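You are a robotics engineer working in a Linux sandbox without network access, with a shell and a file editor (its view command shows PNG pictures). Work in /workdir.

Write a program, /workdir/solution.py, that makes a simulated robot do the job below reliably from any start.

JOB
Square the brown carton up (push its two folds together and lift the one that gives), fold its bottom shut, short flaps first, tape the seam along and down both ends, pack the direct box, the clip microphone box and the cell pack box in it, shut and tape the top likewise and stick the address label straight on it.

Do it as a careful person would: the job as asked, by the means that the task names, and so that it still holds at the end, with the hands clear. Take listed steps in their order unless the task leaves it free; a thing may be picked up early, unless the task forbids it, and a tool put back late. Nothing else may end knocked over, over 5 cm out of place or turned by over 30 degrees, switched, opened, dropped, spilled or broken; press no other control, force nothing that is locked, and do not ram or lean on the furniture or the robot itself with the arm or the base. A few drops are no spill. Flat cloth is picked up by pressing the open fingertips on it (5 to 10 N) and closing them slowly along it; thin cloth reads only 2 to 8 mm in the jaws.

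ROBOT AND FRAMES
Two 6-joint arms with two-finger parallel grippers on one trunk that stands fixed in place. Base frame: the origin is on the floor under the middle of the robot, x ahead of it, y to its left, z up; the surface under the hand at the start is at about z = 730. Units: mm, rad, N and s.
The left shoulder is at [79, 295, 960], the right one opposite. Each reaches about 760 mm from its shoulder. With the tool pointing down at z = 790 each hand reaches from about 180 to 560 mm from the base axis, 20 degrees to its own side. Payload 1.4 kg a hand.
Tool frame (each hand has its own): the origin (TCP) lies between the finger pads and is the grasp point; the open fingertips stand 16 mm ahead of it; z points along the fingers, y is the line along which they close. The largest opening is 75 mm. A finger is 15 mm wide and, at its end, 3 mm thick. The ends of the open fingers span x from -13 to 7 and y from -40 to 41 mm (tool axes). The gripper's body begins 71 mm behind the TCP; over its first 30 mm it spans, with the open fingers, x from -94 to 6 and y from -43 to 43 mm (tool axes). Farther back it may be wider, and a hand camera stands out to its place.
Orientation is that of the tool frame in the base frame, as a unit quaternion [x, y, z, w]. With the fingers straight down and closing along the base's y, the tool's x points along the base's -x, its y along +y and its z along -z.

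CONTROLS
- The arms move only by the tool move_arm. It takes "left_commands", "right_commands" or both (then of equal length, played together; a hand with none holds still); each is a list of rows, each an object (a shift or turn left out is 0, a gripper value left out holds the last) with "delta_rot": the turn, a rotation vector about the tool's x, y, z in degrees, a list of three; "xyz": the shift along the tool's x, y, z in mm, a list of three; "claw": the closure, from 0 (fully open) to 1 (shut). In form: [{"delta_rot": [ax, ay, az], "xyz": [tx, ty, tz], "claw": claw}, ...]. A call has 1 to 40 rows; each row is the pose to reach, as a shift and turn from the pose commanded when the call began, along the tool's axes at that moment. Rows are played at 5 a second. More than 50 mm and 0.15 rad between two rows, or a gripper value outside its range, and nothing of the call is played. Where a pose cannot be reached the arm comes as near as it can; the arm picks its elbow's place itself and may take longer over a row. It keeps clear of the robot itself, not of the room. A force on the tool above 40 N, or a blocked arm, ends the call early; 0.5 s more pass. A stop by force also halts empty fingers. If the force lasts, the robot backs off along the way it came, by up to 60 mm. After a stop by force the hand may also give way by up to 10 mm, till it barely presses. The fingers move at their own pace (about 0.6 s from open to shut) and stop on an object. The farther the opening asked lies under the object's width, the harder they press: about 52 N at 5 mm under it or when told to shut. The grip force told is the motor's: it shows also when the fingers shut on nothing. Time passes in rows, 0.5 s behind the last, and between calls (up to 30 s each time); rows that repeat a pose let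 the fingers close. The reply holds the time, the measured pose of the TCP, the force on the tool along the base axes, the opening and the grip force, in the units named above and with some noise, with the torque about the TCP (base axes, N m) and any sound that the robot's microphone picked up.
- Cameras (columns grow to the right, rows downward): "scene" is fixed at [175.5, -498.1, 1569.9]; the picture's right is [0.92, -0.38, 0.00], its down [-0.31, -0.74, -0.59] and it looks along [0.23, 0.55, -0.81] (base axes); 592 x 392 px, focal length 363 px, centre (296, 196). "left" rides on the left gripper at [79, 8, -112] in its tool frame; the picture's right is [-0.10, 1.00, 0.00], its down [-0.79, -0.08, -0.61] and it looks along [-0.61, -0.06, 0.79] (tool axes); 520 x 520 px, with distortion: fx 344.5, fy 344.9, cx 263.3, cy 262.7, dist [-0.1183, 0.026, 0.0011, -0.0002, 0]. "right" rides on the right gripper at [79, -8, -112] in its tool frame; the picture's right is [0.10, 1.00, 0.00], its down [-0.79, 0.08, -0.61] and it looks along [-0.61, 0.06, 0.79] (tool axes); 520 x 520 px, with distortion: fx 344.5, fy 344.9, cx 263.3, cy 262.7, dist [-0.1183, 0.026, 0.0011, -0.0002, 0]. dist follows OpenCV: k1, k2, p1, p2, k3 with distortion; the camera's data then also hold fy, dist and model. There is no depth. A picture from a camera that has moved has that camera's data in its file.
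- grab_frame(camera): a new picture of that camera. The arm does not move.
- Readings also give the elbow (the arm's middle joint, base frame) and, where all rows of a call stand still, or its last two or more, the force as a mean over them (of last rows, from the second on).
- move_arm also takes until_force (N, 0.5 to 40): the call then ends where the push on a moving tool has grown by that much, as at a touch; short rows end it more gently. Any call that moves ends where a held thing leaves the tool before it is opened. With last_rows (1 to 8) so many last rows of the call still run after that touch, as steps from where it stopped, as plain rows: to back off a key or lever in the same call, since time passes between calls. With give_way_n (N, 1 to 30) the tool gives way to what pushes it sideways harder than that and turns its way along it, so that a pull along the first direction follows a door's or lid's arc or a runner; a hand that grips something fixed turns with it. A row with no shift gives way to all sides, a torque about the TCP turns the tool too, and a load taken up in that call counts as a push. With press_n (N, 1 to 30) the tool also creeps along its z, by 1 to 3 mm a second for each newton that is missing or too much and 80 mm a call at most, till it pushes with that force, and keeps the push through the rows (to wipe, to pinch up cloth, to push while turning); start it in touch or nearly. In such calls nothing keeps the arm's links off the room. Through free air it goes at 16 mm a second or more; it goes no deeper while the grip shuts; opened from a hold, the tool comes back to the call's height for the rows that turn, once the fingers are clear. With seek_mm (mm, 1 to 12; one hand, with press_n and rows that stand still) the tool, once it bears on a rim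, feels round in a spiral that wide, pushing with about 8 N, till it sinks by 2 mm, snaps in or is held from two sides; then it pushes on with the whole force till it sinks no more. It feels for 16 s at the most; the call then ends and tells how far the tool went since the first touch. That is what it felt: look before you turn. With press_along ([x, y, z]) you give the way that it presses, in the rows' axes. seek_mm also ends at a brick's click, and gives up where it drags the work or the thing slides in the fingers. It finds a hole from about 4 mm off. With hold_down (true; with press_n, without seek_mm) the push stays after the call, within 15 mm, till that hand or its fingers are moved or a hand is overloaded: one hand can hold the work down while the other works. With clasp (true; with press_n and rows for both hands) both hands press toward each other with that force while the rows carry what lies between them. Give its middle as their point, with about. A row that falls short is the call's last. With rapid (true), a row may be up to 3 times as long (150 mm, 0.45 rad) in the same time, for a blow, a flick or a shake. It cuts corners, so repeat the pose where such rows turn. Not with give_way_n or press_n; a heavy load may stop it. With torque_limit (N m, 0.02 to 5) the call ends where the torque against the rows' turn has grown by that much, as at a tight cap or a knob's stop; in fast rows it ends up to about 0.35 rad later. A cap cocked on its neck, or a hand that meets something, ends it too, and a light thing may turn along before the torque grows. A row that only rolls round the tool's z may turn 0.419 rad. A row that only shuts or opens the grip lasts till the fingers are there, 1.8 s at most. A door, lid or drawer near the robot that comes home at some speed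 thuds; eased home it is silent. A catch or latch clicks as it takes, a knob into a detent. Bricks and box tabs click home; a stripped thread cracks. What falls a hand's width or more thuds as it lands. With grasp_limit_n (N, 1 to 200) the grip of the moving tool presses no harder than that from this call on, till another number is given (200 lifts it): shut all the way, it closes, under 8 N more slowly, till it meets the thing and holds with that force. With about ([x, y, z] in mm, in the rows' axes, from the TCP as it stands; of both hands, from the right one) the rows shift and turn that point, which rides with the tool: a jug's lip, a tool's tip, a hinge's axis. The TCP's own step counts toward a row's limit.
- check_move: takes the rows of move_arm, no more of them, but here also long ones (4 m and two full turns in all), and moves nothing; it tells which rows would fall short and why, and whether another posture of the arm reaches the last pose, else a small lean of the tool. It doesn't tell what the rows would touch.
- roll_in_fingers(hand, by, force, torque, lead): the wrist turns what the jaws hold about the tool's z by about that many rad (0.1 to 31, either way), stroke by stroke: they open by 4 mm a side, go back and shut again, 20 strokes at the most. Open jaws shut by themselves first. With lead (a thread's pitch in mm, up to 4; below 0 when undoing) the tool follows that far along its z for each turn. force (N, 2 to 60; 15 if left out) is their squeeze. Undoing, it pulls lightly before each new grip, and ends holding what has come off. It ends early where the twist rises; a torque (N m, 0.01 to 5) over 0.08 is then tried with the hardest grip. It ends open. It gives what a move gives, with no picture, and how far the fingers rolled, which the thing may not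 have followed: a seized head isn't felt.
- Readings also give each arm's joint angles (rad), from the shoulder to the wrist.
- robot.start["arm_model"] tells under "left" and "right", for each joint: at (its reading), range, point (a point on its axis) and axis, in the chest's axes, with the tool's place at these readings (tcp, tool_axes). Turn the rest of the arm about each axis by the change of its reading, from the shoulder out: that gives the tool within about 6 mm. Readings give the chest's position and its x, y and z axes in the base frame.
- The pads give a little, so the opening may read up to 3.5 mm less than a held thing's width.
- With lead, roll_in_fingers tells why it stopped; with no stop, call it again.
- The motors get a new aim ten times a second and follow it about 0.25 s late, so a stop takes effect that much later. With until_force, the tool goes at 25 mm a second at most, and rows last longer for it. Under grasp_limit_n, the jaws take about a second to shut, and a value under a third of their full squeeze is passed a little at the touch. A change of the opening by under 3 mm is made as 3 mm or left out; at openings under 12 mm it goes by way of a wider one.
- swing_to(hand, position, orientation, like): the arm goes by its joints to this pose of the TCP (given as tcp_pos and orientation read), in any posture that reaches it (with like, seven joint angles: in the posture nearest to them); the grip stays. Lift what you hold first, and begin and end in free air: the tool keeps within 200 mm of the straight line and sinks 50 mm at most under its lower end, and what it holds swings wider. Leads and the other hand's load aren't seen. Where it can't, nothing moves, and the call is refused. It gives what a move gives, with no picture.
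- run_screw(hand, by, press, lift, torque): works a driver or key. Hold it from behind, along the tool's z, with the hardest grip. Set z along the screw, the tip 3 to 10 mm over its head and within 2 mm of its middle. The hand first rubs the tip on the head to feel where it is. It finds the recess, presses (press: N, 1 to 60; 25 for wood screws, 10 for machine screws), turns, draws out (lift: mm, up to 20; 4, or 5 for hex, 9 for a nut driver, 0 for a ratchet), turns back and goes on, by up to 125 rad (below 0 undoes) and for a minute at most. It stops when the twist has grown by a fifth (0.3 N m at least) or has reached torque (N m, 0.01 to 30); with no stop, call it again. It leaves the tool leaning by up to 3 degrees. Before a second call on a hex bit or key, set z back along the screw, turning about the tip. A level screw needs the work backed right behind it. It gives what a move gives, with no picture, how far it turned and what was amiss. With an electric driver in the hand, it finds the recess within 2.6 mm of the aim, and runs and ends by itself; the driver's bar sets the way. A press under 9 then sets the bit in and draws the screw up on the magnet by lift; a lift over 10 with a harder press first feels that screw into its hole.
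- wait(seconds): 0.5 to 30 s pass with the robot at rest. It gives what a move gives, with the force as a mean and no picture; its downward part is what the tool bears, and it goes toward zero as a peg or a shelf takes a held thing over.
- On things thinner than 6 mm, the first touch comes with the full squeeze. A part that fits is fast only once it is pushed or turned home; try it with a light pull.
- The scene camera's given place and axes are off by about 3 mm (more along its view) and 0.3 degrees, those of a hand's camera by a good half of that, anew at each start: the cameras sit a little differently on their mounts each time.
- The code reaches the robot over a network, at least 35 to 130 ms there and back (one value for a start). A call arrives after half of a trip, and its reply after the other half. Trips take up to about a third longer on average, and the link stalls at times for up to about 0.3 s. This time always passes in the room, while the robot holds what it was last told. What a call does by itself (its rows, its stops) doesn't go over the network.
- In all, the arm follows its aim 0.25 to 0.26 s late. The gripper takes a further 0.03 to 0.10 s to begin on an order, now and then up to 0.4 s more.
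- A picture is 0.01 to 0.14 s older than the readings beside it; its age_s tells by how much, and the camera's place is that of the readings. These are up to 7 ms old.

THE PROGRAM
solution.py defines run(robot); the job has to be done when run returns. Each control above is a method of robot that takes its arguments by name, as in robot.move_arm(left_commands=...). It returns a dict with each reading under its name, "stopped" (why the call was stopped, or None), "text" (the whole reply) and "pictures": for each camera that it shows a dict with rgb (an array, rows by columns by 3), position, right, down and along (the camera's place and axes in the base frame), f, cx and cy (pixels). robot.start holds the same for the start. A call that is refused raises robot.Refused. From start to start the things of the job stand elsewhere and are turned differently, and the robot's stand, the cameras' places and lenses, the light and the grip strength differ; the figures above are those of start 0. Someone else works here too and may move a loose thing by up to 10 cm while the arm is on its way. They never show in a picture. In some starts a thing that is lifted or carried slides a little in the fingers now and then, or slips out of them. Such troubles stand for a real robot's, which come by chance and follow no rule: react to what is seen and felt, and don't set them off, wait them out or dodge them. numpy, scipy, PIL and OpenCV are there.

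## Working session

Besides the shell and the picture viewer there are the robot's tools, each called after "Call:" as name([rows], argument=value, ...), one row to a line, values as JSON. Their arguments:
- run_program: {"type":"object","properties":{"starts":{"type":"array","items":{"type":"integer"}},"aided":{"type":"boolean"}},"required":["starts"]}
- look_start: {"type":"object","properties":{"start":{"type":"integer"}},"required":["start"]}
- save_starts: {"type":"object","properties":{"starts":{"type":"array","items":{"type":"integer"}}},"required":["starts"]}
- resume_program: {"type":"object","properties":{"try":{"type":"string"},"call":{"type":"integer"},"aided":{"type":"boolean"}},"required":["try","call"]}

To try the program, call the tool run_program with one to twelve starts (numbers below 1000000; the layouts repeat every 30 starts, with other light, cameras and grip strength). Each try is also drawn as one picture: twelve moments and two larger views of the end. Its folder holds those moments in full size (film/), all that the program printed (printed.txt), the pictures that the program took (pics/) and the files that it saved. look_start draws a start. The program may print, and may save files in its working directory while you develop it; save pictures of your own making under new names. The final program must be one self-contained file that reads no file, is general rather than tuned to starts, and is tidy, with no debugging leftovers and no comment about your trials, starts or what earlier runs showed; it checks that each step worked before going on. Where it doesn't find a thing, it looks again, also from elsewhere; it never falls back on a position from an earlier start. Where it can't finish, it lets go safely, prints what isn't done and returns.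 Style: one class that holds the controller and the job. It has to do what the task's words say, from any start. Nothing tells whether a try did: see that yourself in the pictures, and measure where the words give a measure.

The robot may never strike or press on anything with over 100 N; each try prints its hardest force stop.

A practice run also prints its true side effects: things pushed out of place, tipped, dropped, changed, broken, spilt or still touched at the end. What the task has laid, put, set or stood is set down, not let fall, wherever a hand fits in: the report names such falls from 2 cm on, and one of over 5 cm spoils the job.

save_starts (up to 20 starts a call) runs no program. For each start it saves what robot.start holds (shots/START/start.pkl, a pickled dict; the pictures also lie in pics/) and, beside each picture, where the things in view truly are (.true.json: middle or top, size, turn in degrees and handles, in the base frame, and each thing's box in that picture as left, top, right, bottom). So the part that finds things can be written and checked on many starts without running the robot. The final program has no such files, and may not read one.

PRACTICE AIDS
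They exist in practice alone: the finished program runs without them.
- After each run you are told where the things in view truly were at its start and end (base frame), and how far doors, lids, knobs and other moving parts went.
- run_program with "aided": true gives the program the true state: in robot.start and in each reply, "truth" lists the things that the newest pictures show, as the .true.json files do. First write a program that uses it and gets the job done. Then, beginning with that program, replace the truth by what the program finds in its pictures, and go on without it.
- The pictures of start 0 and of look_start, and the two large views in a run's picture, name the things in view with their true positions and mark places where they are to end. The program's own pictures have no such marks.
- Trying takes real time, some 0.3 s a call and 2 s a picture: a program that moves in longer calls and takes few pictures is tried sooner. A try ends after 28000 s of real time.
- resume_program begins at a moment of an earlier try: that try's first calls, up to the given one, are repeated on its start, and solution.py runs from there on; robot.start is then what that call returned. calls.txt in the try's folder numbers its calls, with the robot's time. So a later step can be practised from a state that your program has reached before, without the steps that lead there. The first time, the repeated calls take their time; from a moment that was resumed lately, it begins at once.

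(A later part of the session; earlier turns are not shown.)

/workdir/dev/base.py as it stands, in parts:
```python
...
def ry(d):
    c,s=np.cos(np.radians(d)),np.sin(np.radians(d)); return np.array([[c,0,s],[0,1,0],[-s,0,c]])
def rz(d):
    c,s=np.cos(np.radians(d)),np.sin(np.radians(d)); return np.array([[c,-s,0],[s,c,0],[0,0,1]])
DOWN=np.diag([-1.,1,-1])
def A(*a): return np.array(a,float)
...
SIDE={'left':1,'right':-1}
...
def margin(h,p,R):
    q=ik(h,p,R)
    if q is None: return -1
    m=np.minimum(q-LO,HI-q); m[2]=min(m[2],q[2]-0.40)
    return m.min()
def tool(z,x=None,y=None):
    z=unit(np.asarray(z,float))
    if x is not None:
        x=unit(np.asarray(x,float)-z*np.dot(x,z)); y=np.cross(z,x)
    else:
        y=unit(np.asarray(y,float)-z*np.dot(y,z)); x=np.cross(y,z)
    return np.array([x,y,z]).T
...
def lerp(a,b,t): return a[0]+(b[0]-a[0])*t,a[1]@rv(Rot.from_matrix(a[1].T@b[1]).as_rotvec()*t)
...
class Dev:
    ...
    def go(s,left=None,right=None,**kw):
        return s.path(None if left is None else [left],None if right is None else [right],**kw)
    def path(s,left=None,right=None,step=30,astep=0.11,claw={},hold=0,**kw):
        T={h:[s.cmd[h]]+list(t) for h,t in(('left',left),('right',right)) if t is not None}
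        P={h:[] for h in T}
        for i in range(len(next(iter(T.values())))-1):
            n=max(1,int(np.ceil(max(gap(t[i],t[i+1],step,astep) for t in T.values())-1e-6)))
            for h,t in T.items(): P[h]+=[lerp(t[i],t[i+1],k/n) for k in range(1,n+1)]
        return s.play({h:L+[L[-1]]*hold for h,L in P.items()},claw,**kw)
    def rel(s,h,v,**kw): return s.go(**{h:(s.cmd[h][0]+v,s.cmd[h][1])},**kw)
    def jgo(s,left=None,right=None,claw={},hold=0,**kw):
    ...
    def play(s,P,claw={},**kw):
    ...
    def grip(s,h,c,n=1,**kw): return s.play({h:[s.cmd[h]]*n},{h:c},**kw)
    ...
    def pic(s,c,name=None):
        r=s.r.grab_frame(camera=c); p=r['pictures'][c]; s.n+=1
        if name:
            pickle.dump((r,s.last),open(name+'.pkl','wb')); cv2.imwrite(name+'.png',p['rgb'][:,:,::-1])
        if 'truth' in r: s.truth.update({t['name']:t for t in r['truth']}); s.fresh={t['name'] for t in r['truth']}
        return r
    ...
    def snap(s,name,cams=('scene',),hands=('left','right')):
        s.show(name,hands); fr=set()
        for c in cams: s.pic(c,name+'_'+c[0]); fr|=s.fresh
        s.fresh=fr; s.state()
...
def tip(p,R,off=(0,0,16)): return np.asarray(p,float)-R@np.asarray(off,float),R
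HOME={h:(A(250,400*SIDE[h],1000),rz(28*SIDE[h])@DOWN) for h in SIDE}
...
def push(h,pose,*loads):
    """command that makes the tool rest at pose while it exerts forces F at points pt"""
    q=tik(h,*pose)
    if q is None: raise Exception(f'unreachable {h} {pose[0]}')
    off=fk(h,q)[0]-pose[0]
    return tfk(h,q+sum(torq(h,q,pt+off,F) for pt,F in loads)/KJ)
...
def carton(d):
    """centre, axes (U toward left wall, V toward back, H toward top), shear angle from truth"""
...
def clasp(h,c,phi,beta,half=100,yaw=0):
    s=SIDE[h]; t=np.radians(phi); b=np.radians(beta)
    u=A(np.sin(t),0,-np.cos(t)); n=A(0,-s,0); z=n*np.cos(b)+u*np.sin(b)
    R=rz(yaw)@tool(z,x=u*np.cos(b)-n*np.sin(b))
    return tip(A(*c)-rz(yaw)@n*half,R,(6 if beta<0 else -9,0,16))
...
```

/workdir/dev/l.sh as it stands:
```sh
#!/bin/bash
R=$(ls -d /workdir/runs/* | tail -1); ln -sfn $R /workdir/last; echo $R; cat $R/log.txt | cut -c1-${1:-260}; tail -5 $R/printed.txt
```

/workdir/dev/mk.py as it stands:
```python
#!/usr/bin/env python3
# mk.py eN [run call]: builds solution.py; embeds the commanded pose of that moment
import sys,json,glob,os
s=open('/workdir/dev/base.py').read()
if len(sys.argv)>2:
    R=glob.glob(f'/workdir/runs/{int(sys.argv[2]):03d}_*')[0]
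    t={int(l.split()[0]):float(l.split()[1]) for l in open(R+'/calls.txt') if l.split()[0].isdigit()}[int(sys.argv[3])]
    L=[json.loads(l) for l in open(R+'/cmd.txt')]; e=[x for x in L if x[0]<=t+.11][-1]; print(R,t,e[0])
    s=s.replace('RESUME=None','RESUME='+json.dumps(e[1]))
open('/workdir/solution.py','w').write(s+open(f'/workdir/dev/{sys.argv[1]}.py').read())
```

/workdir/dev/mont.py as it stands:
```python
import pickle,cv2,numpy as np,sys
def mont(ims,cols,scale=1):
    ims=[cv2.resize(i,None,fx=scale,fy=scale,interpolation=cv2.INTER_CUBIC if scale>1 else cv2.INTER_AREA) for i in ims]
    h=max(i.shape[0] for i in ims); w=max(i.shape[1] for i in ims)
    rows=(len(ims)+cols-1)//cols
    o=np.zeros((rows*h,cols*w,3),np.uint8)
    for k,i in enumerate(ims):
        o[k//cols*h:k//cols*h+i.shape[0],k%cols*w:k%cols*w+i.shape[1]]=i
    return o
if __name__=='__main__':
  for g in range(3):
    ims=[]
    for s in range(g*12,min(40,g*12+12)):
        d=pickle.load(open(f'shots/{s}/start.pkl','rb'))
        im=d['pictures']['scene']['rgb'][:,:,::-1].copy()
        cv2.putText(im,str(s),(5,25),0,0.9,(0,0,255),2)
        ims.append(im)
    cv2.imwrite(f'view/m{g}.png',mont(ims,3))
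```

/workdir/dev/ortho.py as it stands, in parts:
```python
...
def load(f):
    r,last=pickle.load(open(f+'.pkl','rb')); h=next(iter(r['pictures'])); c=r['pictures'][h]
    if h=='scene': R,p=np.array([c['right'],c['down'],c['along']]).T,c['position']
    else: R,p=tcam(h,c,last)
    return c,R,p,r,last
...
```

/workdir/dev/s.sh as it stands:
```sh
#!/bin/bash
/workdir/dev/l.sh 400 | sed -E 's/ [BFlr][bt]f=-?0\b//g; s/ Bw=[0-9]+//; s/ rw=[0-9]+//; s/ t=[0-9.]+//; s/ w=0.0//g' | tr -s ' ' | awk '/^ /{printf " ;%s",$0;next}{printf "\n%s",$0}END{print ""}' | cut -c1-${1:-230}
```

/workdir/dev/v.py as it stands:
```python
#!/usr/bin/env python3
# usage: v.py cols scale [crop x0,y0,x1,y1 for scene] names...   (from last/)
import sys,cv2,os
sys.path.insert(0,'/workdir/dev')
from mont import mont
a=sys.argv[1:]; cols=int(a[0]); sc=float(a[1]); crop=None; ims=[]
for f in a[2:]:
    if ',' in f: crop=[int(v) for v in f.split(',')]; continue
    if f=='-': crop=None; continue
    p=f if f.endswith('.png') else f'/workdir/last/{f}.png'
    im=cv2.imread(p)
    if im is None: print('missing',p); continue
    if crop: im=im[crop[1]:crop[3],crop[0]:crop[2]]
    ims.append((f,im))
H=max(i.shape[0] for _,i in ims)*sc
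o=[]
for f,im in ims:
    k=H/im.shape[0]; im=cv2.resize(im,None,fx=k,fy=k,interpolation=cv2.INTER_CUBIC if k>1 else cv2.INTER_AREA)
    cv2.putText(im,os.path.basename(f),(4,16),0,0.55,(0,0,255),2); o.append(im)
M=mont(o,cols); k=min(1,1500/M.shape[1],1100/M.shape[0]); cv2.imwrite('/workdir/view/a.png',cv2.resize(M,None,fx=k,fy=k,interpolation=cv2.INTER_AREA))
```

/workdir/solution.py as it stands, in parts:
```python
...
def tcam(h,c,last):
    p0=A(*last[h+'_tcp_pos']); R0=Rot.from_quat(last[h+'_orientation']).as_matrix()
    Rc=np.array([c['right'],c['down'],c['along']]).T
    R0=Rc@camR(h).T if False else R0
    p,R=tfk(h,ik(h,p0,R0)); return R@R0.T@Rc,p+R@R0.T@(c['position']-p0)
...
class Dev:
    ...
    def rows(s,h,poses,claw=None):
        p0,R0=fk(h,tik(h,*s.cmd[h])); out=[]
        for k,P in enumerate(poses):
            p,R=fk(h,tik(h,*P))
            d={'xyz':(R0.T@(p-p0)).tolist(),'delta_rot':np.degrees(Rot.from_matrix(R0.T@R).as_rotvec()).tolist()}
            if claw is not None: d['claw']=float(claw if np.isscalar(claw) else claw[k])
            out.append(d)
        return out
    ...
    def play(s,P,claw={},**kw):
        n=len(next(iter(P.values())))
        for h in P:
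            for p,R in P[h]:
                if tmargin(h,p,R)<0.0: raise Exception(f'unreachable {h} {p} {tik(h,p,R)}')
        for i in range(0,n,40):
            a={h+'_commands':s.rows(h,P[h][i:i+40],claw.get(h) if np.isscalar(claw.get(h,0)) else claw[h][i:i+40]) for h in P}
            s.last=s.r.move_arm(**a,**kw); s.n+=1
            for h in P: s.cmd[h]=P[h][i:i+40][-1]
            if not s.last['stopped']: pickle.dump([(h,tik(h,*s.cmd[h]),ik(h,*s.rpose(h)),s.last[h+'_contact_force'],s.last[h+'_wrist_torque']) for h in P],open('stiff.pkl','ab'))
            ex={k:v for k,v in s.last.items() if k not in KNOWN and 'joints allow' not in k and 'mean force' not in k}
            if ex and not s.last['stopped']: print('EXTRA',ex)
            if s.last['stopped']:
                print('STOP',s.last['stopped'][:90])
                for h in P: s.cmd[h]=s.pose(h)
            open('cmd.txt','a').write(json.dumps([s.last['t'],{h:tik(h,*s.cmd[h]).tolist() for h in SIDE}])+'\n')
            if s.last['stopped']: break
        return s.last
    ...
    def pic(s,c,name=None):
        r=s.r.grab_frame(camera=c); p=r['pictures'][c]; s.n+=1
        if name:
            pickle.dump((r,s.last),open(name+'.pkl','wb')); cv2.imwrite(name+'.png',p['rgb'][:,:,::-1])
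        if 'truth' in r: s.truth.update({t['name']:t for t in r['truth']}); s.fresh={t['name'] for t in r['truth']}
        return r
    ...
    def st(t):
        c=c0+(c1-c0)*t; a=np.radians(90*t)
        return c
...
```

View /workdir/view/a.png

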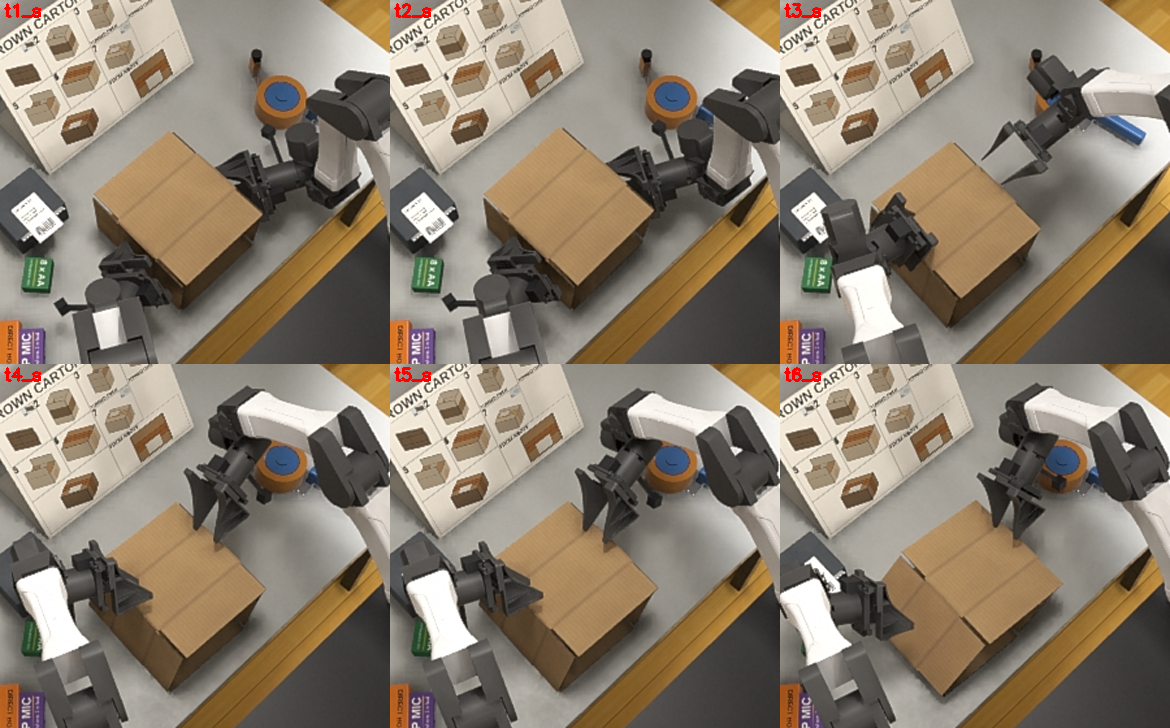

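```bash
cd /workdir && cat > dev/e16.py <<'E'
def cl(h,c,phi,beta,half,F=0,W=0):
    P=clasp(h,c,phi,beta,half); pt=P[0]+P[1]@A(-9,0,16)
    return push(h,P,(pt,A(0,-SIDE[h]*F,W)))
def run(robot):
    d=Dev(robot)
    d.rel('right',A(0,-40,0)); c0=A(438,-89,804); phi0={'left':50,'right':65}; b=25; F=10
    d.jgo(**{h:cl(h,c0+A(0,0,60),phi0[h],b,150) for h in SIDE},claw={'left':.27,'right':.27})
    d.go(**{h:cl(h,c0,phi0[h],b,125) for h in SIDE})
    d.go(**{h:cl(h,c0,phi0[h],b,104) for h in SIDE},step=6,hold=1)
    d.go(**{h:cl(h,c0,phi0[h],b,102,F) for h in SIDE},step=4,hold=1); d.snap('a',('scene','left','right'))
    for i,(zl,zr) in enumerate(((5,0),(10,0),(15,0),(15,15),(25,25),(25,25),(35,35))):
        d.go(left=cl('left',c0+A(0,0,zl),50,b,102,F),right=cl('right',c0+A(0,0,zr),65,b,102,F),step=2,hold=4); d.snap(f'b{i}',('scene','left') if i in(2,6) else ('scene',))
E
dev/mk.py e16 34 55
```

```text
/workdir/runs/034_start16 92.8 72.1
```

Call:
resume_program(try="034_start16", call=55, aided=true)

```text
start 16: the program crashed; ended at 94 s after 1 calls; force stops 0; side effects: none; picture: runs/037_start16/film.png
truly, at the start (base frame, mm): brown carton middle [438.0, -86.0, 732.0], turned -90.0 degrees; direct box middle [439.0, 210.0, 748.0], turned 133.0 degrees; brown carton inside top [393.0, -86.0, 803.0], turned -90.0 degrees; clip microphone box middle [405.0, 83.0, 746.0], turned -1.0 degrees; cell pack box middle [526.0, 56.0, 745.0], turned -176.0 degrees; address label middle [621.0, 104.0, 805.0], turned -90.0 degrees; brown carton front bottom flap middle [352.0, -86.0, 732.0], turned to 0.0 degrees (shut 90.0, open 0.0); brown carton left bottom flap middle [356.0, -56.0, 738.0], turned to 0.0 degrees (shut 90.0, open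 0.0); brown carton back bottom flap middle [352.0, -226.0, 741.0], turned to 0.0 degrees (shut 90.0, open 0.0); brown carton left wall middle [438.0, -56.0, 738.0], turned to 2.0 degrees (shut 90.0, open 0.0); brown carton back wall middle [438.0, -226.0, 741.0], turned to 178.0 degrees (shut 90.0, open 0.0); brown carton left top flap middle [520.0, -56.0, 738.0], turned to 0.0 degrees (shut 90.0, open 0.0); brown carton front top flap middle [524.0, -86.0, 732.0], turned to 0.0 degrees (shut 90.0, open 0.0); brown carton back top flap middle [524.0, -226.0, 741.0], turned to 0.0 degrees (shut 90.0, open 0.0); blue tape gun middle [462.0, -472.0, 759.0], turned 10.0 degrees; label feeder middle [659.0, 104.0, 767.0], turned -90.0 degrees
truly, at the end (base frame, mm): brown carton middle [438.0, -87.0, 732.0], turned -90.0 degrees; direct box middle [476.0, 301.0, 748.0], turned 141.0 degrees; clip microphone box middle [429.0, 279.0, 746.0], turned -39.0 degrees; cell pack box middle [551.0, 170.0, 745.0], turned 134.0 degrees; address label middle [621.0, 104.0, 805.0], turned -90.0 degrees; brown carton right wall middle [438.0, -190.0, 804.0], turned to 89.1 degrees (shut 90.0, open 0.0); brown carton right top flap middle [520.0, -191.0, 803.0], turned to -0.0 degrees (shut 90.0, open 0.0); brown carton right bottom flap middle [355.0, -190.0, 803.0], turned to -0.0 degrees (shut 90.0, open 0.0); brown carton back wall middle [438.0, -89.0, 875.0], turned to 90.9 degrees (shut 90.0, open 0.0); brown carton back top flap middle [525.0, -90.0, 875.0], turned to 0.0 degrees (shut 90.0, open 0.0); brown carton back bottom flap middle [352.0, -89.0, 875.0], turned to 0.0 degrees (shut 90.0, open 0.0); blue tape gun middle [462.0, -472.0, 759.0], turned 10.0 degrees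; brown carton front bottom flap middle [352.0, -87.0, 732.0], turned to 0.0 degrees (shut 90.0, open 0.0); brown carton left wall middle [439.0, 14.0, 804.0], turned to 89.1 degrees (shut 90.0, open 0.0); brown carton left top flap middle [522.0, 13.0, 804.0], turned to 0.0 degrees (shut 90.0, open 0.0); brown carton left bottom flap middle [357.0, 14.0, 804.0], turned to 0.0 degrees (shut 90.0, open 0.0)
truly, parts that move: brown carton front bottom flap turns from 90 (shut) to 0 (open) degrees: 0 at the start, 0 to 0 on the way, 0 at the end; brown carton left bottom flap turns from 90 (shut) to 0 (open) degrees: 0 at the start, 0 to 0 on the way, 0 at the end; brown carton back bottom flap turns from 90 (shut) to 0 (open) degrees: 0 at the start, 0 to 0 on the way, 0 at the end; brown carton left wall turns from 90 (shut) to 0 (open) degrees: 2 at the start, 2 to 89.1 on the way, 89.1 at the end; brown carton back wall turns from 90 (shut) to 0 (open) degrees: 178 at the start, 90.9 to 178 on the way, 90.9 at the end; brown carton left top flap turns from 90 (shut) to 0 (open) degrees: 0 at the start, 0 to 0 on the way, 0 at the end; brown carton front top flap turns from 90 (shut) to 0 (open) degrees: 0 at the start, 0 to 0 on the way, 0 at the end; brown carton back top flap turns from 90 (shut) to 0 (open) degrees: 0 at the start, 0 to 0 on the way, 0 at the end
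Traceback (most recent call last):
  File "solution.py", line 223, in run
    d.jgo(**{h:cl(h,c0+A(0,0,60),phi0[h],b,150) for h in SIDE},claw={'left':.27,'right':.27})
    ~~~~~^^^^^^^^^^^^^^^^^^^^^^^^^^^^^^^^^^^^^^^^^^^^^^^^^^^^^^^^^^^^^^^^^^^^^^^^^^^^^^^^^^^^
  File "solution.py", line 110, in jgo
    if tmargin(h,*t)<0: raise Exception(f'unreachable {h} {t[0]} {tik(h,*t)}')
                        ^^^^^^^^^^^^^^^^^^^^^^^^^^^^^^^^^^^^^^^^^^^^^^^^^^^^^^
Exception: unreachable right [ 439.26 -257.3   863.41] [-0.34  0.41  2.47 -0.22  0.17 -2.33]
```

```bash
cd /workdir && dev/s.sh 330; dev/v.py 3 0.8 a_l a_r b2_l b6_l 170,50,470,330 b2_s b6_s
```

```text
/workdir/runs/037_start16 ; ~~~~~^^^^^^^^^^^^^^^^^^^^^^^^^^^^^^^^^^^^^^^^^^^^^^^^^^^^^^^^^^^^^^^^^^^^^^^^^^^^^^^^^^^^ ; File "solution.py", line 110, in jgo ; if tmargin(h,*t)<0: raise Exception(f'unreachable {h} {t[0]} {tik(h,*t)}') ; ^^^^^^^^^^^^^^^^^^^^^^^^^^^^^^^^^^^^^^^^^^^^^^^^^^^^^^
Exception: unreachable right [ 439.26 -257.3 863.41] [-0.34 0.41 2.47 -0.22 0.17 -2.33]
missing /workdir/last/a_l.png
missing /workdir/last/a_r.png
missing /workdir/last/b2_l.png
missing /workdir/last/b6_l.png
missing /workdir/last/b2_s.png
missing /workdir/last/b6_s.png[ WARN:0@0.006] global loadsave.cpp:275 findDecoder imread_('/workdir/last/a_l.png'): can't open/read file: check file path/integrity
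[ WARN:0@0.006] global loadsave.cpp:275 findDecoder imread_('/workdir/last/a_r.png'): can't open/read file: check file path/integrity
[ WARN:0@0.007] global loadsave.cpp:275 findDecoder imread_('/workdir/last/b2_l.png'): can't open/read file: check file path/integrity
[ WARN:0@0.007] global loadsave.cpp:275 findDecoder imread_('/workdir/last/b6_l.png'): can't open/read file: check file path/integrity
[ WARN:0@0.007] global loadsave.cpp:275 findDecoder imread_('/workdir/last/b2_s.png'): can't open/read file: check file path/integrity
[ WARN:0@0.007] global loadsave.cpp:275 findDecoder imread_('/workdir/last/b6_s.png'): can't open/read file: check file path/integrity
Traceback (most recent call last):
  File "/workdir/dev/v.py", line 15, in <module>
    H=max(i.shape[0] for _,i in ims)*sc
      ~~~^^^^^^^^^^^^^^^^^^^^^^^^^^^
ValueError: max() iterable argument is empty
```

View /workdir/view/a.png

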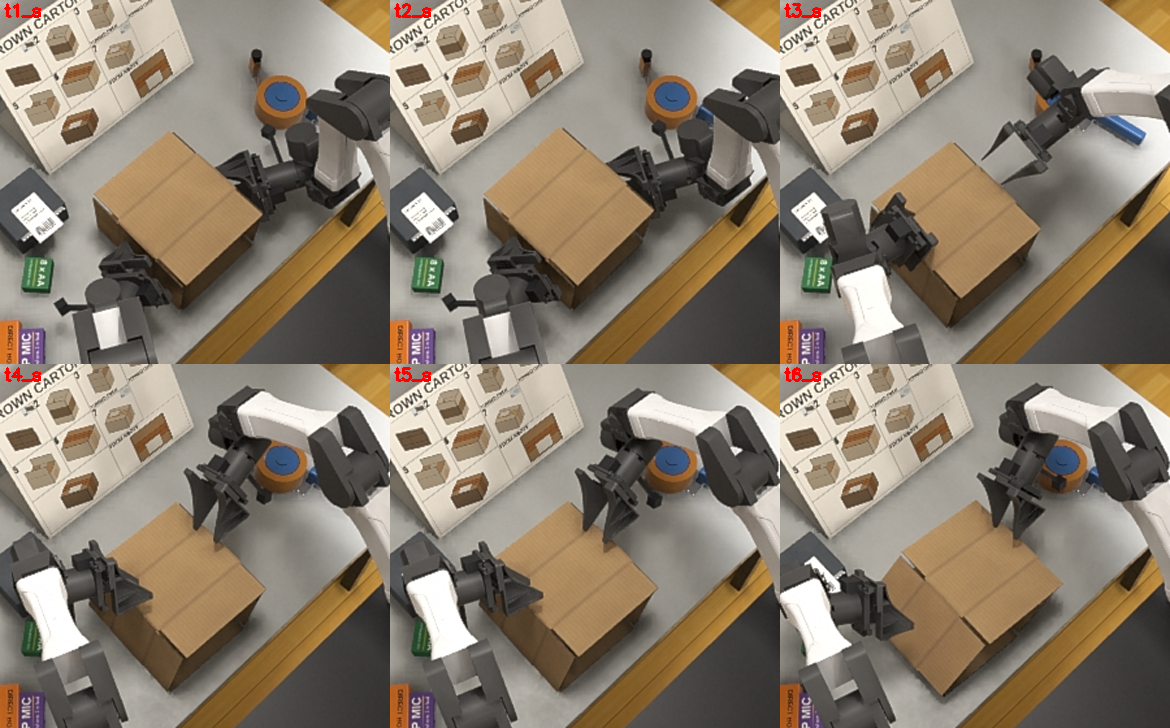

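```bash
cd /workdir && cat > dev/dry.py <<'E'
#!/usr/bin/env python3
# dry run of solution.py: ideal arms, frozen truth (from a pkl)
import sys,os,io,pickle,runpy,numpy as np,tempfile,contextlib,traceback
from scipy.spatial.transform import Rotation as Rot
r,l=pickle.load(open(sys.argv[1],'rb'))
os.chdir(tempfile.mkdtemp())
G=runpy.run_path('/workdir/solution.py')
class R:
    def __init__(s):
        s.start=dict(l); s.st=dict(l); s.n=0
        if G['RESUME']:
            for h in('left','right'):
                p,T=G['fk'](h,np.array(G['RESUME'][h])); s.st[h+'_tcp_pos']=p; s.st[h+'_orientation']=Rot.from_matrix(T).as_quat()
    def move_arm(s,**k):
        s.st=dict(s.st); s.st['stopped']=None
        for h in('left','right'):
            c=k.get(h+'_commands')
            if not c: continue
            p=np.array(s.st[h+'_tcp_pos'],float); T=Rot.from_quat(s.st[h+'_orientation'])
            a=np.zeros(3); b=Rot.identity()
            for row in c:
                a2=np.array(row['xyz']); b2=Rot.from_rotvec(np.radians(row['delta_rot']))
                assert np.linalg.norm(a2-a)<50 and (b.inv()*b2).magnitude()<.15,'row too long'
                a,b=a2,b2
            s.st[h+'_tcp_pos']=p+T.apply(a); s.st[h+'_orientation']=(T*b).as_quat()
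        return s.st
    def wait(s,**k): return s.st
    def grab_frame(s,camera): return {'pictures':{camera:next(iter(r['pictures'].values()))},'truth':r.get('truth',[])}
o=io.StringIO()
try:
    with contextlib.redirect_stdout(o): G['run'](R())
    print('dry ok')
except Exception as e:
    print(o.getvalue()[-400:]); tb=traceback.extract_tb(sys.exc_info()[2]); print([ (t.lineno,t.line[:110]) for t in tb[1:3]]); print('DRY FAIL',repr(e))
E
chmod +x dev/dry.py; sed -i 's/b=25; F=10/b=32; F=10/' dev/e16.py; dev/mk.py e16 34 55; dev/dry.py runs/034_start16/r2_s.pkl
```

```text
/workdir/runs/034_start16 92.8 72.1
dry ok
```

Call:
resume_program(try="034_start16", call=55, aided=true)

```text
start 16: the program ran to its end; ended at 119 s after 24 calls; force stops 0; side effects: post right is still touched; post left is still touched; picture: runs/038_start16/film.png
truly, at the start (base frame, mm): brown carton middle [438.0, -86.0, 732.0], turned -90.0 degrees; direct box middle [439.0, 210.0, 748.0], turned 133.0 degrees; brown carton inside top [393.0, -86.0, 803.0], turned -90.0 degrees; clip microphone box middle [405.0, 83.0, 746.0], turned -1.0 degrees; cell pack box middle [526.0, 56.0, 745.0], turned -176.0 degrees; address label middle [621.0, 104.0, 805.0], turned -90.0 degrees; brown carton front bottom flap middle [352.0, -86.0, 732.0], turned to 0.0 degrees (shut 90.0, open 0.0); brown carton left bottom flap middle [356.0, -56.0, 738.0], turned to 0.0 degrees (shut 90.0, open 0.0); brown carton back bottom flap middle [352.0, -226.0, 741.0], turned to 0.0 degrees (shut 90.0, open 0.0); brown carton left wall middle [438.0, -56.0, 738.0], turned to 2.0 degrees (shut 90.0, open 0.0); brown carton back wall middle [438.0, -226.0, 741.0], turned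 to 178.0 degrees (shut 90.0, open 0.0); brown carton left top flap middle [520.0, -56.0, 738.0], turned to 0.0 degrees (shut 90.0, open 0.0); brown carton front top flap middle [524.0, -86.0, 732.0], turned to 0.0 degrees (shut 90.0, open 0.0); brown carton back top flap middle [524.0, -226.0, 741.0], turned to 0.0 degrees (shut 90.0, open 0.0); blue tape gun middle [462.0, -472.0, 759.0], turned 10.0 degrees; label feeder middle [659.0, 104.0, 767.0], turned -90.0 degrees
truly, at the end (base frame, mm): brown carton middle [433.0, -86.0, 750.0], turned -88.0 degrees; direct box middle [476.0, 301.0, 748.0], turned 141.0 degrees; clip microphone box middle [429.0, 279.0, 746.0], turned -39.0 degrees; cell pack box middle [551.0, 170.0, 745.0], turned 134.0 degrees; address label middle [621.0, 104.0, 805.0], turned -90.0 degrees; brown carton right wall middle [435.0, -188.0, 840.0], turned to 77.5 degrees (shut 90.0, open 0.0); brown carton left wall middle [430.0, 12.0, 804.0], turned to 77.5 degrees (shut 90.0, open 0.0); brown carton right top flap middle [518.0, -186.0, 840.0], turned to -0.0 degrees (shut 90.0, open 0.0); brown carton right bottom flap middle [353.0, -190.0, 840.0], turned to -0.0 degrees (shut 90.0, open 0.0); brown carton left top flap middle [512.0, 15.0, 804.0], turned to 0.0 degrees (shut 90.0, open 0.0); brown carton left bottom flap middle [348.0, 10.0, 804.0], turned to 0.0 degrees (shut 90.0, open 0.0); brown carton back wall middle [433.0, -90.0, 894.0], turned to 102.5 degrees (shut 90.0, open 0.0); brown carton back top flap middle [519.0, -87.0, 894.0], turned to 0.0 degrees (shut 90.0, open 0.0); brown carton back bottom flap middle [346.0, -92.0, 894.0], turned to 0.0 degrees (shut 90.0, open 0.0); brown carton front top flap middle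 [519.0, -84.0, 750.0], turned to 0.0 degrees (shut 90.0, open 0.0); brown carton front bottom flap middle [346.0, -88.0, 750.0], turned to 0.1 degrees (shut 90.0, open 0.0)
truly, parts that move: brown carton front bottom flap turns from 90 (shut) to 0 (open) degrees: 0 at the start, 0 to 0.1 on the way, 0.1 at the end; brown carton left bottom flap turns from 90 (shut) to 0 (open) degrees: 0 at the start, 0 to 0 on the way, 0 at the end; brown carton back bottom flap turns from 90 (shut) to 0 (open) degrees: 0 at the start, 0 to 0 on the way, 0 at the end; brown carton left wall turns from 90 (shut) to 0 (open) degrees: 2 at the start, 2 to 89.3 on the way, 77.5 at the end; brown carton back wall turns from 90 (shut) to 0 (open) degrees: 178 at the start, 90.7 to 178 on the way, 102.5 at the end; brown carton left top flap turns from 90 (shut) to 0 (open) degrees: 0 at the start, 0 to 0 on the way, 0 at the end; brown carton front top flap turns from 90 (shut) to 0 (open) degrees: 0 at the start, 0 to 0 on the way, 0 at the end; brown carton back top flap turns from 90 (shut) to 0 (open) degrees: 0 at the start, 0 to 0 on the way, 0 at the end
```

```bash
cd /workdir && dev/s.sh 330; dev/v.py 3 0.8 a_l a_r b2_l b6_l 170,50,470,330 b2_s b6_s 2>/dev/null
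```

```text
/workdir/runs/038_start16
a n=5 | l p=[436 29 807] e=[ 8 15 -10] er=5.1 F=[-0 8 0] w=55.2 | r p=[ 435 -207 805] e=[ 10 -13 -4] er=5.1 F=[-0 -8 -1] w=54.3 ; lw=89 C[436 -88 804.] U[-0.01 1 0 ] H[1 0.01 0 ]
b0 n=9 | l p=[437 29 811] e=[ 9 15 -10] er=5.0 F=[ 0 8 -1] w=55.2 | r p=[ 435 -207 805] e=[ 10 -13 -4] er=5.1 F=[ 0 -8 -1] w=54.3 ; lw=89 C[436 -88 804.] U[-0.01 1 0 ] H[1 0.01 0 ]
b1 n=11 | l p=[437 29 816] e=[ 9 15 -11] er=4.9 F=[ 1 7 -1] w=55.2 | r p=[ 435 -207 805] e=[ 10 -13 -4] er=5.1 F=[ 0 -8 -1] w=54.3 ; lw=89 C[435 -88 804.] U[-0.02 1 0 ] H[1 0.02 0 ]
b2 n=13 | l p=[437 29 821] e=[ 10 15 -11] er=4.8 F=[-1 8 -1] w=55.2 | r p=[ 435 -207 805] e=[ 10 -13 -4] er=5.3 F=[ 0 -9 -1] w=54.3 ; lw=89 C[435 -88 804.] U[-0.02 1 0 ] H[1 0.02 0 ]
b3 n=16 | l p=[437 29 821] e=[ 10 15 -11] er=4.8 F=[-1 8 -1] w=55.2 | r p=[ 436 -206 820] e=[ 11 -12 -4] er=5.3 F=[ 0 -8 -2] w=54.3 ; lw=84 C[434 -88 811.] U[-0.03 1 -0.07] H[1 0.03 0 ]
b4 n=18 | l p=[437 28 832] e=[ 10 13 -10] er=4.6 F=[ 1 7 -2] w=55.2 | r p=[ 436 -206 831] e=[ 11 -12 -3] er=5.3 F=[ 0 -6 -1] w=54.3 ; lw=81 C[434 -87 816.] U[-0.03 0.99 -0.13] H[1 0.03 0 ]
b5 n=20 | l p=[437 28 832] e=[ 10 13 -10] er=4.6 F=[ 1 7 -1] w=55.2 | r p=[ 436 -206 831] e=[ 11 -12 -3] er=5.3 F=[ 0 -7 -1] w=54.3 ; lw=81 C[434 -87 816.] U[-0.03 0.99 -0.13] H[1 0.03 0 ]
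b6 n=22 | l p=[435 26 844] e=[ 8 12 -8] er=4.2 F=[ 1 7 -2] w=55.2 | r p=[ 435 -205 842] e=[ 10 -12 -3] er=5.0 F=[ 1 -6 -1] w=54.5 ; lw=78 C[433 -88 822.] U[-0.03 0.98 -0.18] H[1 0.03 0 ]
```

View /workdir/view/a.png

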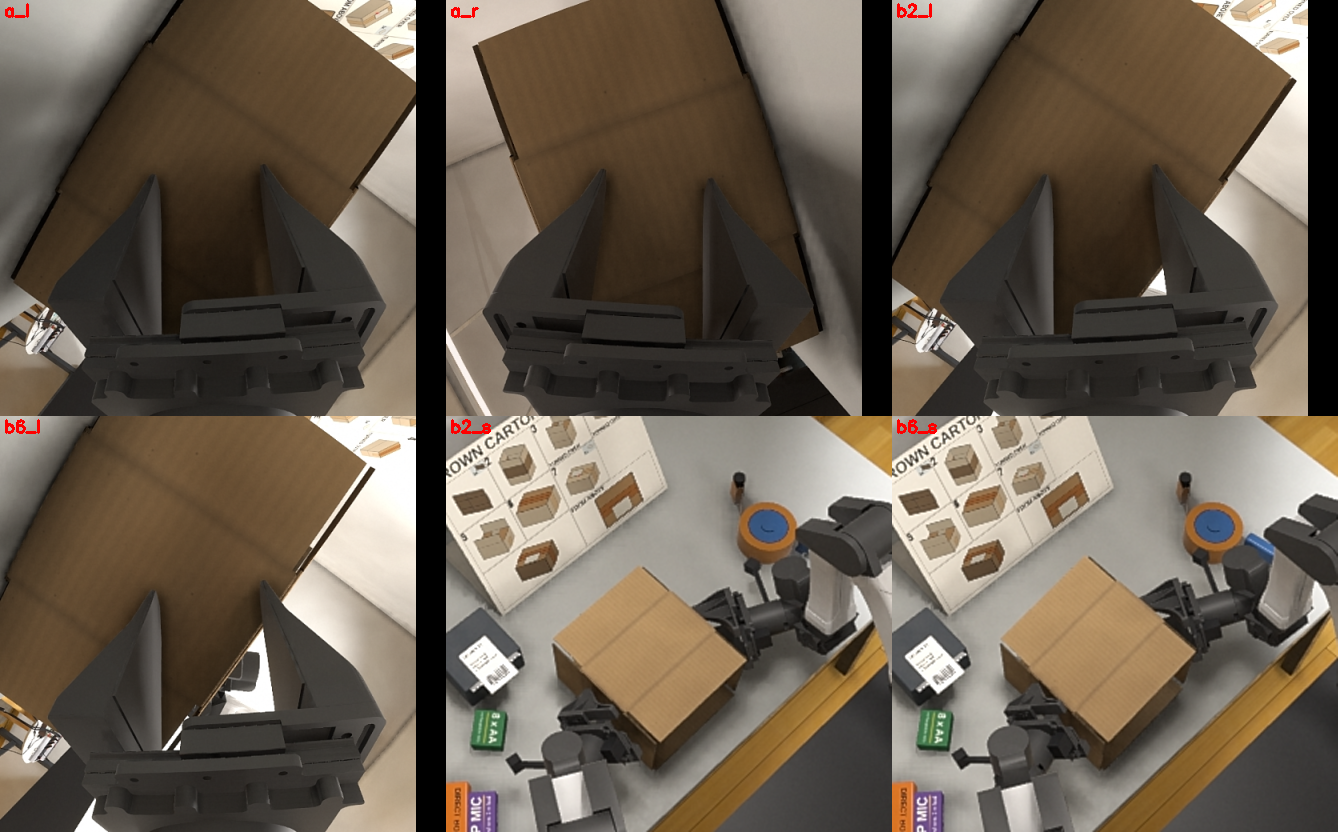

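```bash
cd /workdir && cat > dev/e17.py <<'E'
def cl(h,c,phi,beta,half,F=0,W=0):
    P=clasp(h,c,phi,beta,half); pt=P[0]+P[1]@A(-9,0,16)
    return push(h,P,(pt,A(0,-SIDE[h]*F,W)))
def run(robot):
    d=Dev(robot)
    d.rel('right',A(0,-40,0)); c0=A(438,-89,814); phi0={'left':50,'right':65}; b=32; F=10
    d.jgo(**{h:cl(h,c0+A(0,0,60),phi0[h],b,150) for h in SIDE},claw={'left':.27,'right':.27})
    d.go(**{h:cl(h,c0,phi0[h],b,125) for h in SIDE})
    d.go(**{h:cl(h,c0,phi0[h],b,104) for h in SIDE},step=6,hold=1)
    d.go(**{h:cl(h,c0,phi0[h],b,102,F) for h in SIDE},step=4,hold=4); d.snap('a')
    for i,(zl,zr) in enumerate(((-5,-5),(-10,-10),(-15,-15),(-20,-20))):
        d.go(left=cl('left',c0+A(0,0,zl),50,b,102,F),right=cl('right',c0+A(0,0,zr),65,b,102,F),step=2,hold=4); d.snap(f'b{i}')
    d.go(**{h:cl(h,c0,phi0[h],b,135) for h in SIDE},step=10)
    d.go(**{h:cl(h,c0+A(0,0,100),phi0[h],b,150) for h in SIDE})
    d.jgo(left=HOME['left'],right=tip(A(340,-200,930),DOWN),claw={'right':1})
    d.pic('scene'); c,Q,_=carton(d); hinge=c+A(-51,0,72)
    def P(a,r=50): return tip(hinge+A(-r*np.cos(np.radians(a))-2*np.sin(np.radians(a)),0,-r*np.sin(np.radians(a))+2*np.cos(np.radians(a))),rz(0)@ry(-25)@DOWN,(6,0,16))
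    d.go(right=P(-30))
    for top in(30,60,90):
        d.path(right=[P(a) for a in np.linspace(-5,top,8)],step=10,hold=4); d.snap(f'f{top}',hands=['right'])
        d.path(right=[P(a) for a in np.linspace(top,-20,8)],step=10,hold=4); d.snap(f'g{top}',hands=['right'])
E
dev/mk.py e17 34 55; dev/dry.py runs/034_start16/r2_s.pkl
```

```text
/workdir/runs/034_start16 92.8 72.1
dry ok
```

Call:
resume_program(try="034_start16", call=55, aided=true)

```text
start 16: the program ran to its end; ended at 144 s after 31 calls; force stops 0; side effects: none; picture: runs/039_start16/film.png
truly, at the start (base frame, mm): brown carton middle [438.0, -86.0, 732.0], turned -90.0 degrees; direct box middle [439.0, 210.0, 748.0], turned 133.0 degrees; brown carton inside top [393.0, -86.0, 803.0], turned -90.0 degrees; clip microphone box middle [405.0, 83.0, 746.0], turned -1.0 degrees; cell pack box middle [526.0, 56.0, 745.0], turned -176.0 degrees; address label middle [621.0, 104.0, 805.0], turned -90.0 degrees; brown carton front bottom flap middle [352.0, -86.0, 732.0], turned to 0.0 degrees (shut 90.0, open 0.0); brown carton left bottom flap middle [356.0, -56.0, 738.0], turned to 0.0 degrees (shut 90.0, open 0.0); brown carton back bottom flap middle [352.0, -226.0, 741.0], turned to 0.0 degrees (shut 90.0, open 0.0); brown carton left wall middle [438.0, -56.0, 738.0], turned to 2.0 degrees (shut 90.0, open 0.0); brown carton back wall middle [438.0, -226.0, 741.0], turned to 178.0 degrees (shut 90.0, open 0.0); brown carton left top flap middle [520.0, -56.0, 738.0], turned to 0.0 degrees (shut 90.0, open 0.0); brown carton front top flap middle [524.0, -86.0, 732.0], turned to 0.0 degrees (shut 90.0, open 0.0); brown carton back top flap middle [524.0, -226.0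, 741.0], turned to 0.0 degrees (shut 90.0, open 0.0); blue tape gun middle [462.0, -472.0, 759.0], turned 10.0 degrees; label feeder middle [659.0, 104.0, 767.0], turned -90.0 degrees
truly, at the end (base frame, mm): brown carton middle [477.0, -84.0, 732.0], turned -91.0 degrees; direct box middle [476.0, 301.0, 748.0], turned 141.0 degrees; clip microphone box middle [429.0, 279.0, 746.0], turned -39.0 degrees; cell pack box middle [551.0, 170.0, 745.0], turned 134.0 degrees; address label middle [621.0, 104.0, 805.0], turned -90.0 degrees; brown carton back bottom flap middle [394.0, -94.0, 859.0], turned to 27.2 degrees (shut 90.0, open 0.0); brown carton back wall middle [477.0, -96.0, 875.0], turned to 94.8 degrees (shut 90.0, open 0.0); brown carton left bottom flap middle [396.0, 13.0, 804.0], turned to 0.0 degrees (shut 90.0, open 0.0); brown carton right bottom flap middle [393.0, -191.0, 803.0], turned to -0.8 degrees (shut 90.0, open 0.0); brown carton front bottom flap middle [390.0, -83.0, 732.0], turned to 0.2 degrees (shut 90.0, open 0.0); brown carton left wall middle [478.0, 12.0, 804.0], turned to 85.2 degrees (shut 90.0, open 0.0); brown carton right wall middle [475.0, -192.0, 803.0], turned to 85.2 degrees (shut 90.0, open 0.0); brown carton back top flap middle [563.0, -97.0, 875.0], turned to 0.0 degrees (shut 90.0, open 0.0); brown carton left top flap middle [561.0, 11.0, 804.0], turned to 0.0 degrees (shut 90.0, open 0.0); label feeder middle [659.0, 104.0, 767.0], turned -90.0 degrees; blue tape gun middle [462.0, -472.0, 759.0], turned 10.0 degrees
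truly, parts that move: brown carton front bottom flap turns from 90 (shut) to 0 (open) degrees: 0 at the start, 0 to 0.2 on the way, 0.2 at the end; brown carton left bottom flap turns from 90 (shut) to 0 (open) degrees: 0 at the start, 0 to 0 on the way, 0 at the end; brown carton back bottom flap turns from 90 (shut) to 0 (open) degrees: 0 at the start, 0 to 52.1 on the way, 27.2 at the end; brown carton left wall turns from 90 (shut) to 0 (open) degrees: 2 at the start, 2 to 89.7 on the way, 85.2 at the end; brown carton back wall turns from 90 (shut) to 0 (open) degrees: 178 at the start, 90.3 to 178 on the way, 94.8 at the end; brown carton left top flap turns from 90 (shut) to 0 (open) degrees: 0 at the start, 0 to 0 on the way, 0 at the end; brown carton front top flap turns from 90 (shut) to 0 (open) degrees: 0 at the start, 0 to 0 on the way, 0 at the end; brown carton back top flap turns from 90 (shut) to 0 (open) degrees: 0 at the start, 0 to 0 on the way, 0 at the end
```

```bash
cd /workdir && dev/s.sh 330
```

```text
/workdir/runs/039_start16
a n=5 | l p=[436 29 817] e=[ 8 15 -10] er=5.2 F=[-0 8 -1] w=55.2 | r p=[ 435 -207 815] e=[ 10 -13 -4] er=5.3 F=[ 1 -9 1] w=54.3 ; lw=89 C[436 -88 804.] U[-0.01 1 -0 ] H[1 0.01 0 ]
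b0 n=7 | l p=[437 29 812] e=[ 9 15 -10] er=5.2 F=[-1 9 2] w=55.2 | r p=[ 437 -207 814] e=[ 12 -13 -0] er=5.2 F=[-0 -8 3] w=54.5 ; lw=89 C[437 -87 804.] U[-0.01 1 0 ] H[1 0.01 0 ]
b1 n=9 | l p=[437 29 807] e=[ 9 15 -10] er=5.3 F=[-1 9 2] w=55.2 | r p=[ 439 -206 813] e=[ 14 -13 3] er=5.6 F=[-0 -7 4] w=54.5 ; lw=89 C[438 -87 804.] U[-0.02 1 0 ] H[1 0.02 0 ]
b2 n=11 | l p=[436 30 801] e=[ 8 16 -11] er=5.3 F=[-1 9 1] w=55.2 | r p=[ 439 -206 811] e=[ 14 -12 7] er=6.0 F=[-1 -9 5] w=54.5 ; lw=89 C[438 -87 804.] U[-0.02 1 0 ] H[1 0.02 0 ]
b3 n=13 | l p=[437 30 797] e=[ 9 16 -10] er=5.6 F=[-0 8 1] w=55.2 | r p=[ 440 -206 807] e=[ 15 -12 8] er=6.2 F=[-0 -8 6] w=54.3 ; lw=90 C[439 -87 804.] U[-0.02 1 0 ] H[1 0.02 0 ]
f30 n=20 | r p=[339 -88 872] e=[-1 0 3] er=0.3 F=[-2 -0 7] ; Bbf=24 lw=90 C[437 -87 804.] U[-0 1 0.] H[1 0 0.]
g30 n=22 | r p=[339 -86 911] e=[ 1 2 -1] er=0.3 F=[-0 0 -1] ; Bbf=9 lw=89 C[437 -88 804.] U[-0 1 0.] H[1 0 0.]
f60 n=24 | r p=[354 -88 853] e=[-4 -0 2] er=1.1 F=[-4 -1 6] ; Bbf=52 lw=89 C[445 -88 804.] U[-0 1 0.] H[1 0 0.]
g60 n=26 | r p=[339 -86 912] e=[ 1 2 -0] er=0.4 F=[-0 0 -1] ; Bbf=26 lw=88 C[446 -88 804.] U[-0 1 0.] H[1 0 0.]
f90 n=28 | r p=[380 -89 844] e=[-3 -1 1] er=0.8 F=[-3 -1 4] ; Bbf=52 lw=86 C[476 -88 804.] U[0.01 1 0 ] H[ 1 -0.01 0 ]
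g90 n=30 | r p=[338 -86 911] e=[-0 1 -1] er=0.4 F=[-0 -0 -1] ; Bbf=27 lw=85 rbf=-1 C[477 -90 804.] U[0.01 1 0 ] H[ 1 -0.01 0 ]
```

```bash
cd /workdir
cat > dev/k4.py <<'E'
import sys; sys.path.insert(0,'/workdir/dev')
from base import *
# carton frame at lying: x = axis (toward far), y left, z up. grasp on near upper flap
def grasp(u,gam,de,sg,depth=15):
    hinge=A(-51,u,72); B=ry(de)  # flap bent up by de
    p=hinge+B@A(-70+depth,0,0); z=B@rz(gam)@A(1,0,0); y=B@A(0,0,sg)
    return p,tool(z,y=y)
def ev(h,G,c0,c1,yaw0=0):
    m=[]
    for t in np.linspace(0,1,7):
        a=np.radians(90*t); R=rz(yaw0*(1-t))@ry(90*t); c=c0+(c1-c0)*t; c[2]=730+74*np.cos(a)+121*np.sin(a)+8
        m.append(margin(h,c+R@G[0],R@G[1]))
    return np.array(m)
for h in SIDE:
  for c0 in(A(438,-89,0),A(500,-89,0),A(438,0,0),A(438,-200,0)):
    res=[]
    for sg in(1,-1):
      for gam in range(-60,61,10):
        for de in(0,10,20,30):
          for u in(-50,0,50):
            for c1 in(A(400,-89,0),A(440,-130,0),A(440,0,0)):
              m=ev(h,grasp(u,gam,de,sg),c0,c1); res.append((round(m.min(),2),sg,gam,de,u,c1[:2],m))
    for de in(0,20):
        r=max((r for r in res if r[3]==de),key=lambda r:r[0]); print(h,c0[:2],r)
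E
python3 dev/k4.py
```

```text
left [438. -89.] (np.float64(-0.01), 1, -50, 0, -50, array([400., -89.]), array([-0.01,  0.53,  0.94,  1.11,  1.05,  0.68,  0.1 ]))
left [438. -89.] (np.float64(0.17), 1, -60, 20, 50, array([400., -89.]), array([0.17, 0.55, 0.85, 0.92, 0.77, 0.63, 0.27]))
left [500. -89.] (np.float64(0.08), 1, -50, 0, -50, array([400., -89.]), array([0.08, 0.58, 0.92, 1.08, 0.97, 0.61, 0.1 ]))
left [500. -89.] (np.float64(0.27), 1, -60, 20, 50, array([400., -89.]), array([0.28, 0.7 , 0.98, 0.88, 0.75, 0.62, 0.27]))
left [438.   0.] (np.float64(-0.27), -1, -60, 0, -50, array([440.,   0.]), array([-0.27,  0.25,  0.17,  0.05, -0.06, -0.14, -0.2 ]))
left [438.   0.] (np.float64(0.03), -1, -60, 20, 50, array([440.,   0.]), array([0.03, 0.24, 0.18, 0.14, 0.12, 0.12, 0.14]))
left [ 438. -200.] (np.float64(0.29), 1, -60, 0, -50, array([400., -89.]), array([0.29, 0.63, 0.95, 1.13, 1.06, 0.84, 0.59]))
left [ 438. -200.] (np.float64(0.27), 1, -60, 20, 50, array([400., -89.]), array([0.41, 0.86, 1.06, 1.01, 0.82, 0.65, 0.27]))
right [438. -89.] (np.float64(-0.38), -1, 20, 0, 50, array([400., -89.]), array([-0.38,  0.42,  0.71,  1.06,  0.83,  0.48,  0.03]))
right [438. -89.] (np.float64(0.14), 1, 60, 20, -50, array([440.,   0.]), array([0.18, 0.44, 0.38, 0.3 , 0.24, 0.18, 0.14]))
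right [500. -89.] (np.float64(-0.22), 1, 60, 0, 50, array([400., -89.]), array([-0.22,  0.3 ,  0.28,  0.2 ,  0.13,  0.08,  0.06]))
right [500. -89.] (np.float64(0.27), 1, 60, 20, 0, array([400., -89.]), array([0.27, 0.35, 0.31, 0.28, 0.27, 0.28, 0.27]))
right [438.   0.] (np.float64(-0.06), -1, 20, 0, 50, array([400., -89.]), array([-0.06,  0.72,  0.92,  1.14,  0.81,  0.46,  0.03]))
right [438.   0.] (np.float64(0.19), -1, 60, 20, 50, array([400., -89.]), array([0.19, 0.54, 0.8 , 0.86, 0.69, 0.56, 0.27]))
right [ 438. -200.] (np.float64(-0.43), 1, 60, 0, -50, array([400., -89.]), array([-0.43,  0.15,  0.27,  0.37,  0.44,  0.48,  0.49]))
right [ 438. -200.] (np.float64(0.24), 1, 60, 20, 0, array([400., -89.]), array([0.24, 0.35, 0.43, 0.48, 0.45, 0.36, 0.27]))
```

```bash
cd /workdir && cat > dev/e18.py <<'E'
def fork(edge,pitch,gam,depth,low=0):
    """right tool with the flap edge depth mm inside the tips and low mm under the middle"""
    B=ry(90-pitch); R=tool(B@rz(gam)@A(1,0,0),y=B@A(0,0,-1))
    return edge+R@A(0,-low,depth-16),R
def run(robot):
    d=Dev(robot); d.pic('scene'); c,Q,_=carton(d)
    def E(a,c): return c+ry(a)@A(-121,0,72)
    piv=c+A(121,0,-74)
    def C(a): return piv-ry(a)@A(121,0,-74)
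    e0=E(0,c); g=20
    d.jgo(right=(A(330,-240,950),DOWN),claw={'right':.4})
    d.jgo(right=fork(e0,58,g,-35,5))
    d.go(right=fork(e0,58,g,28,5),step=10,hold=1); d.snap('a',('scene','right'),['right'])
    d.path(right=[fork(E(a,C(a)),58,g,28,np.interp(a,(0,10),(5,18))) for a in(0,4,10,17,24,32)],step=12,hold=1); d.snap('b',('scene','right'),['right'])
    d.play({'right':[lerp(d.cmd['right'],fork(E(32,C(32)),58,g,28,0),k/5) for k in range(1,6)]},{'right':list(np.linspace(.5,1,5))},grasp_limit_n=15); d.grip('right',1,3); d.snap('c',('scene','right'),['right'])
    c1=A(440,-110,851); L=[]
    for t in np.linspace(0,1,8):
        a=32+58*t; cc=C(32)+(c1-C(32))*min(1,t*1.5); cc[2]=C(a)[2]+10*min(1,4*t)
        L.append(fork(E(a,cc),90-a,g,28))
    d.path(right=L[:4],hold=1); d.snap('d',hands=['right'])
    d.path(right=L[4:],hold=1); d.snap('e',hands=['right'])
    d.go(right=fork(E(90,c1),0,g,28),step=4,hold=1); d.snap('f',hands=['right'])
    d.grip('right',.6,3); d.go(right=fork(E(90,c1),20,g,-10)); d.jgo(right=(A(330,-340,990),DOWN)); d.snap('g',hands=['right'])
E
dev/mk.py e18 34 55; dev/dry.py runs/034_start16/r2_s.pkl
```

```text
/workdir/runs/034_start16 92.8 72.1
dry ok
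```

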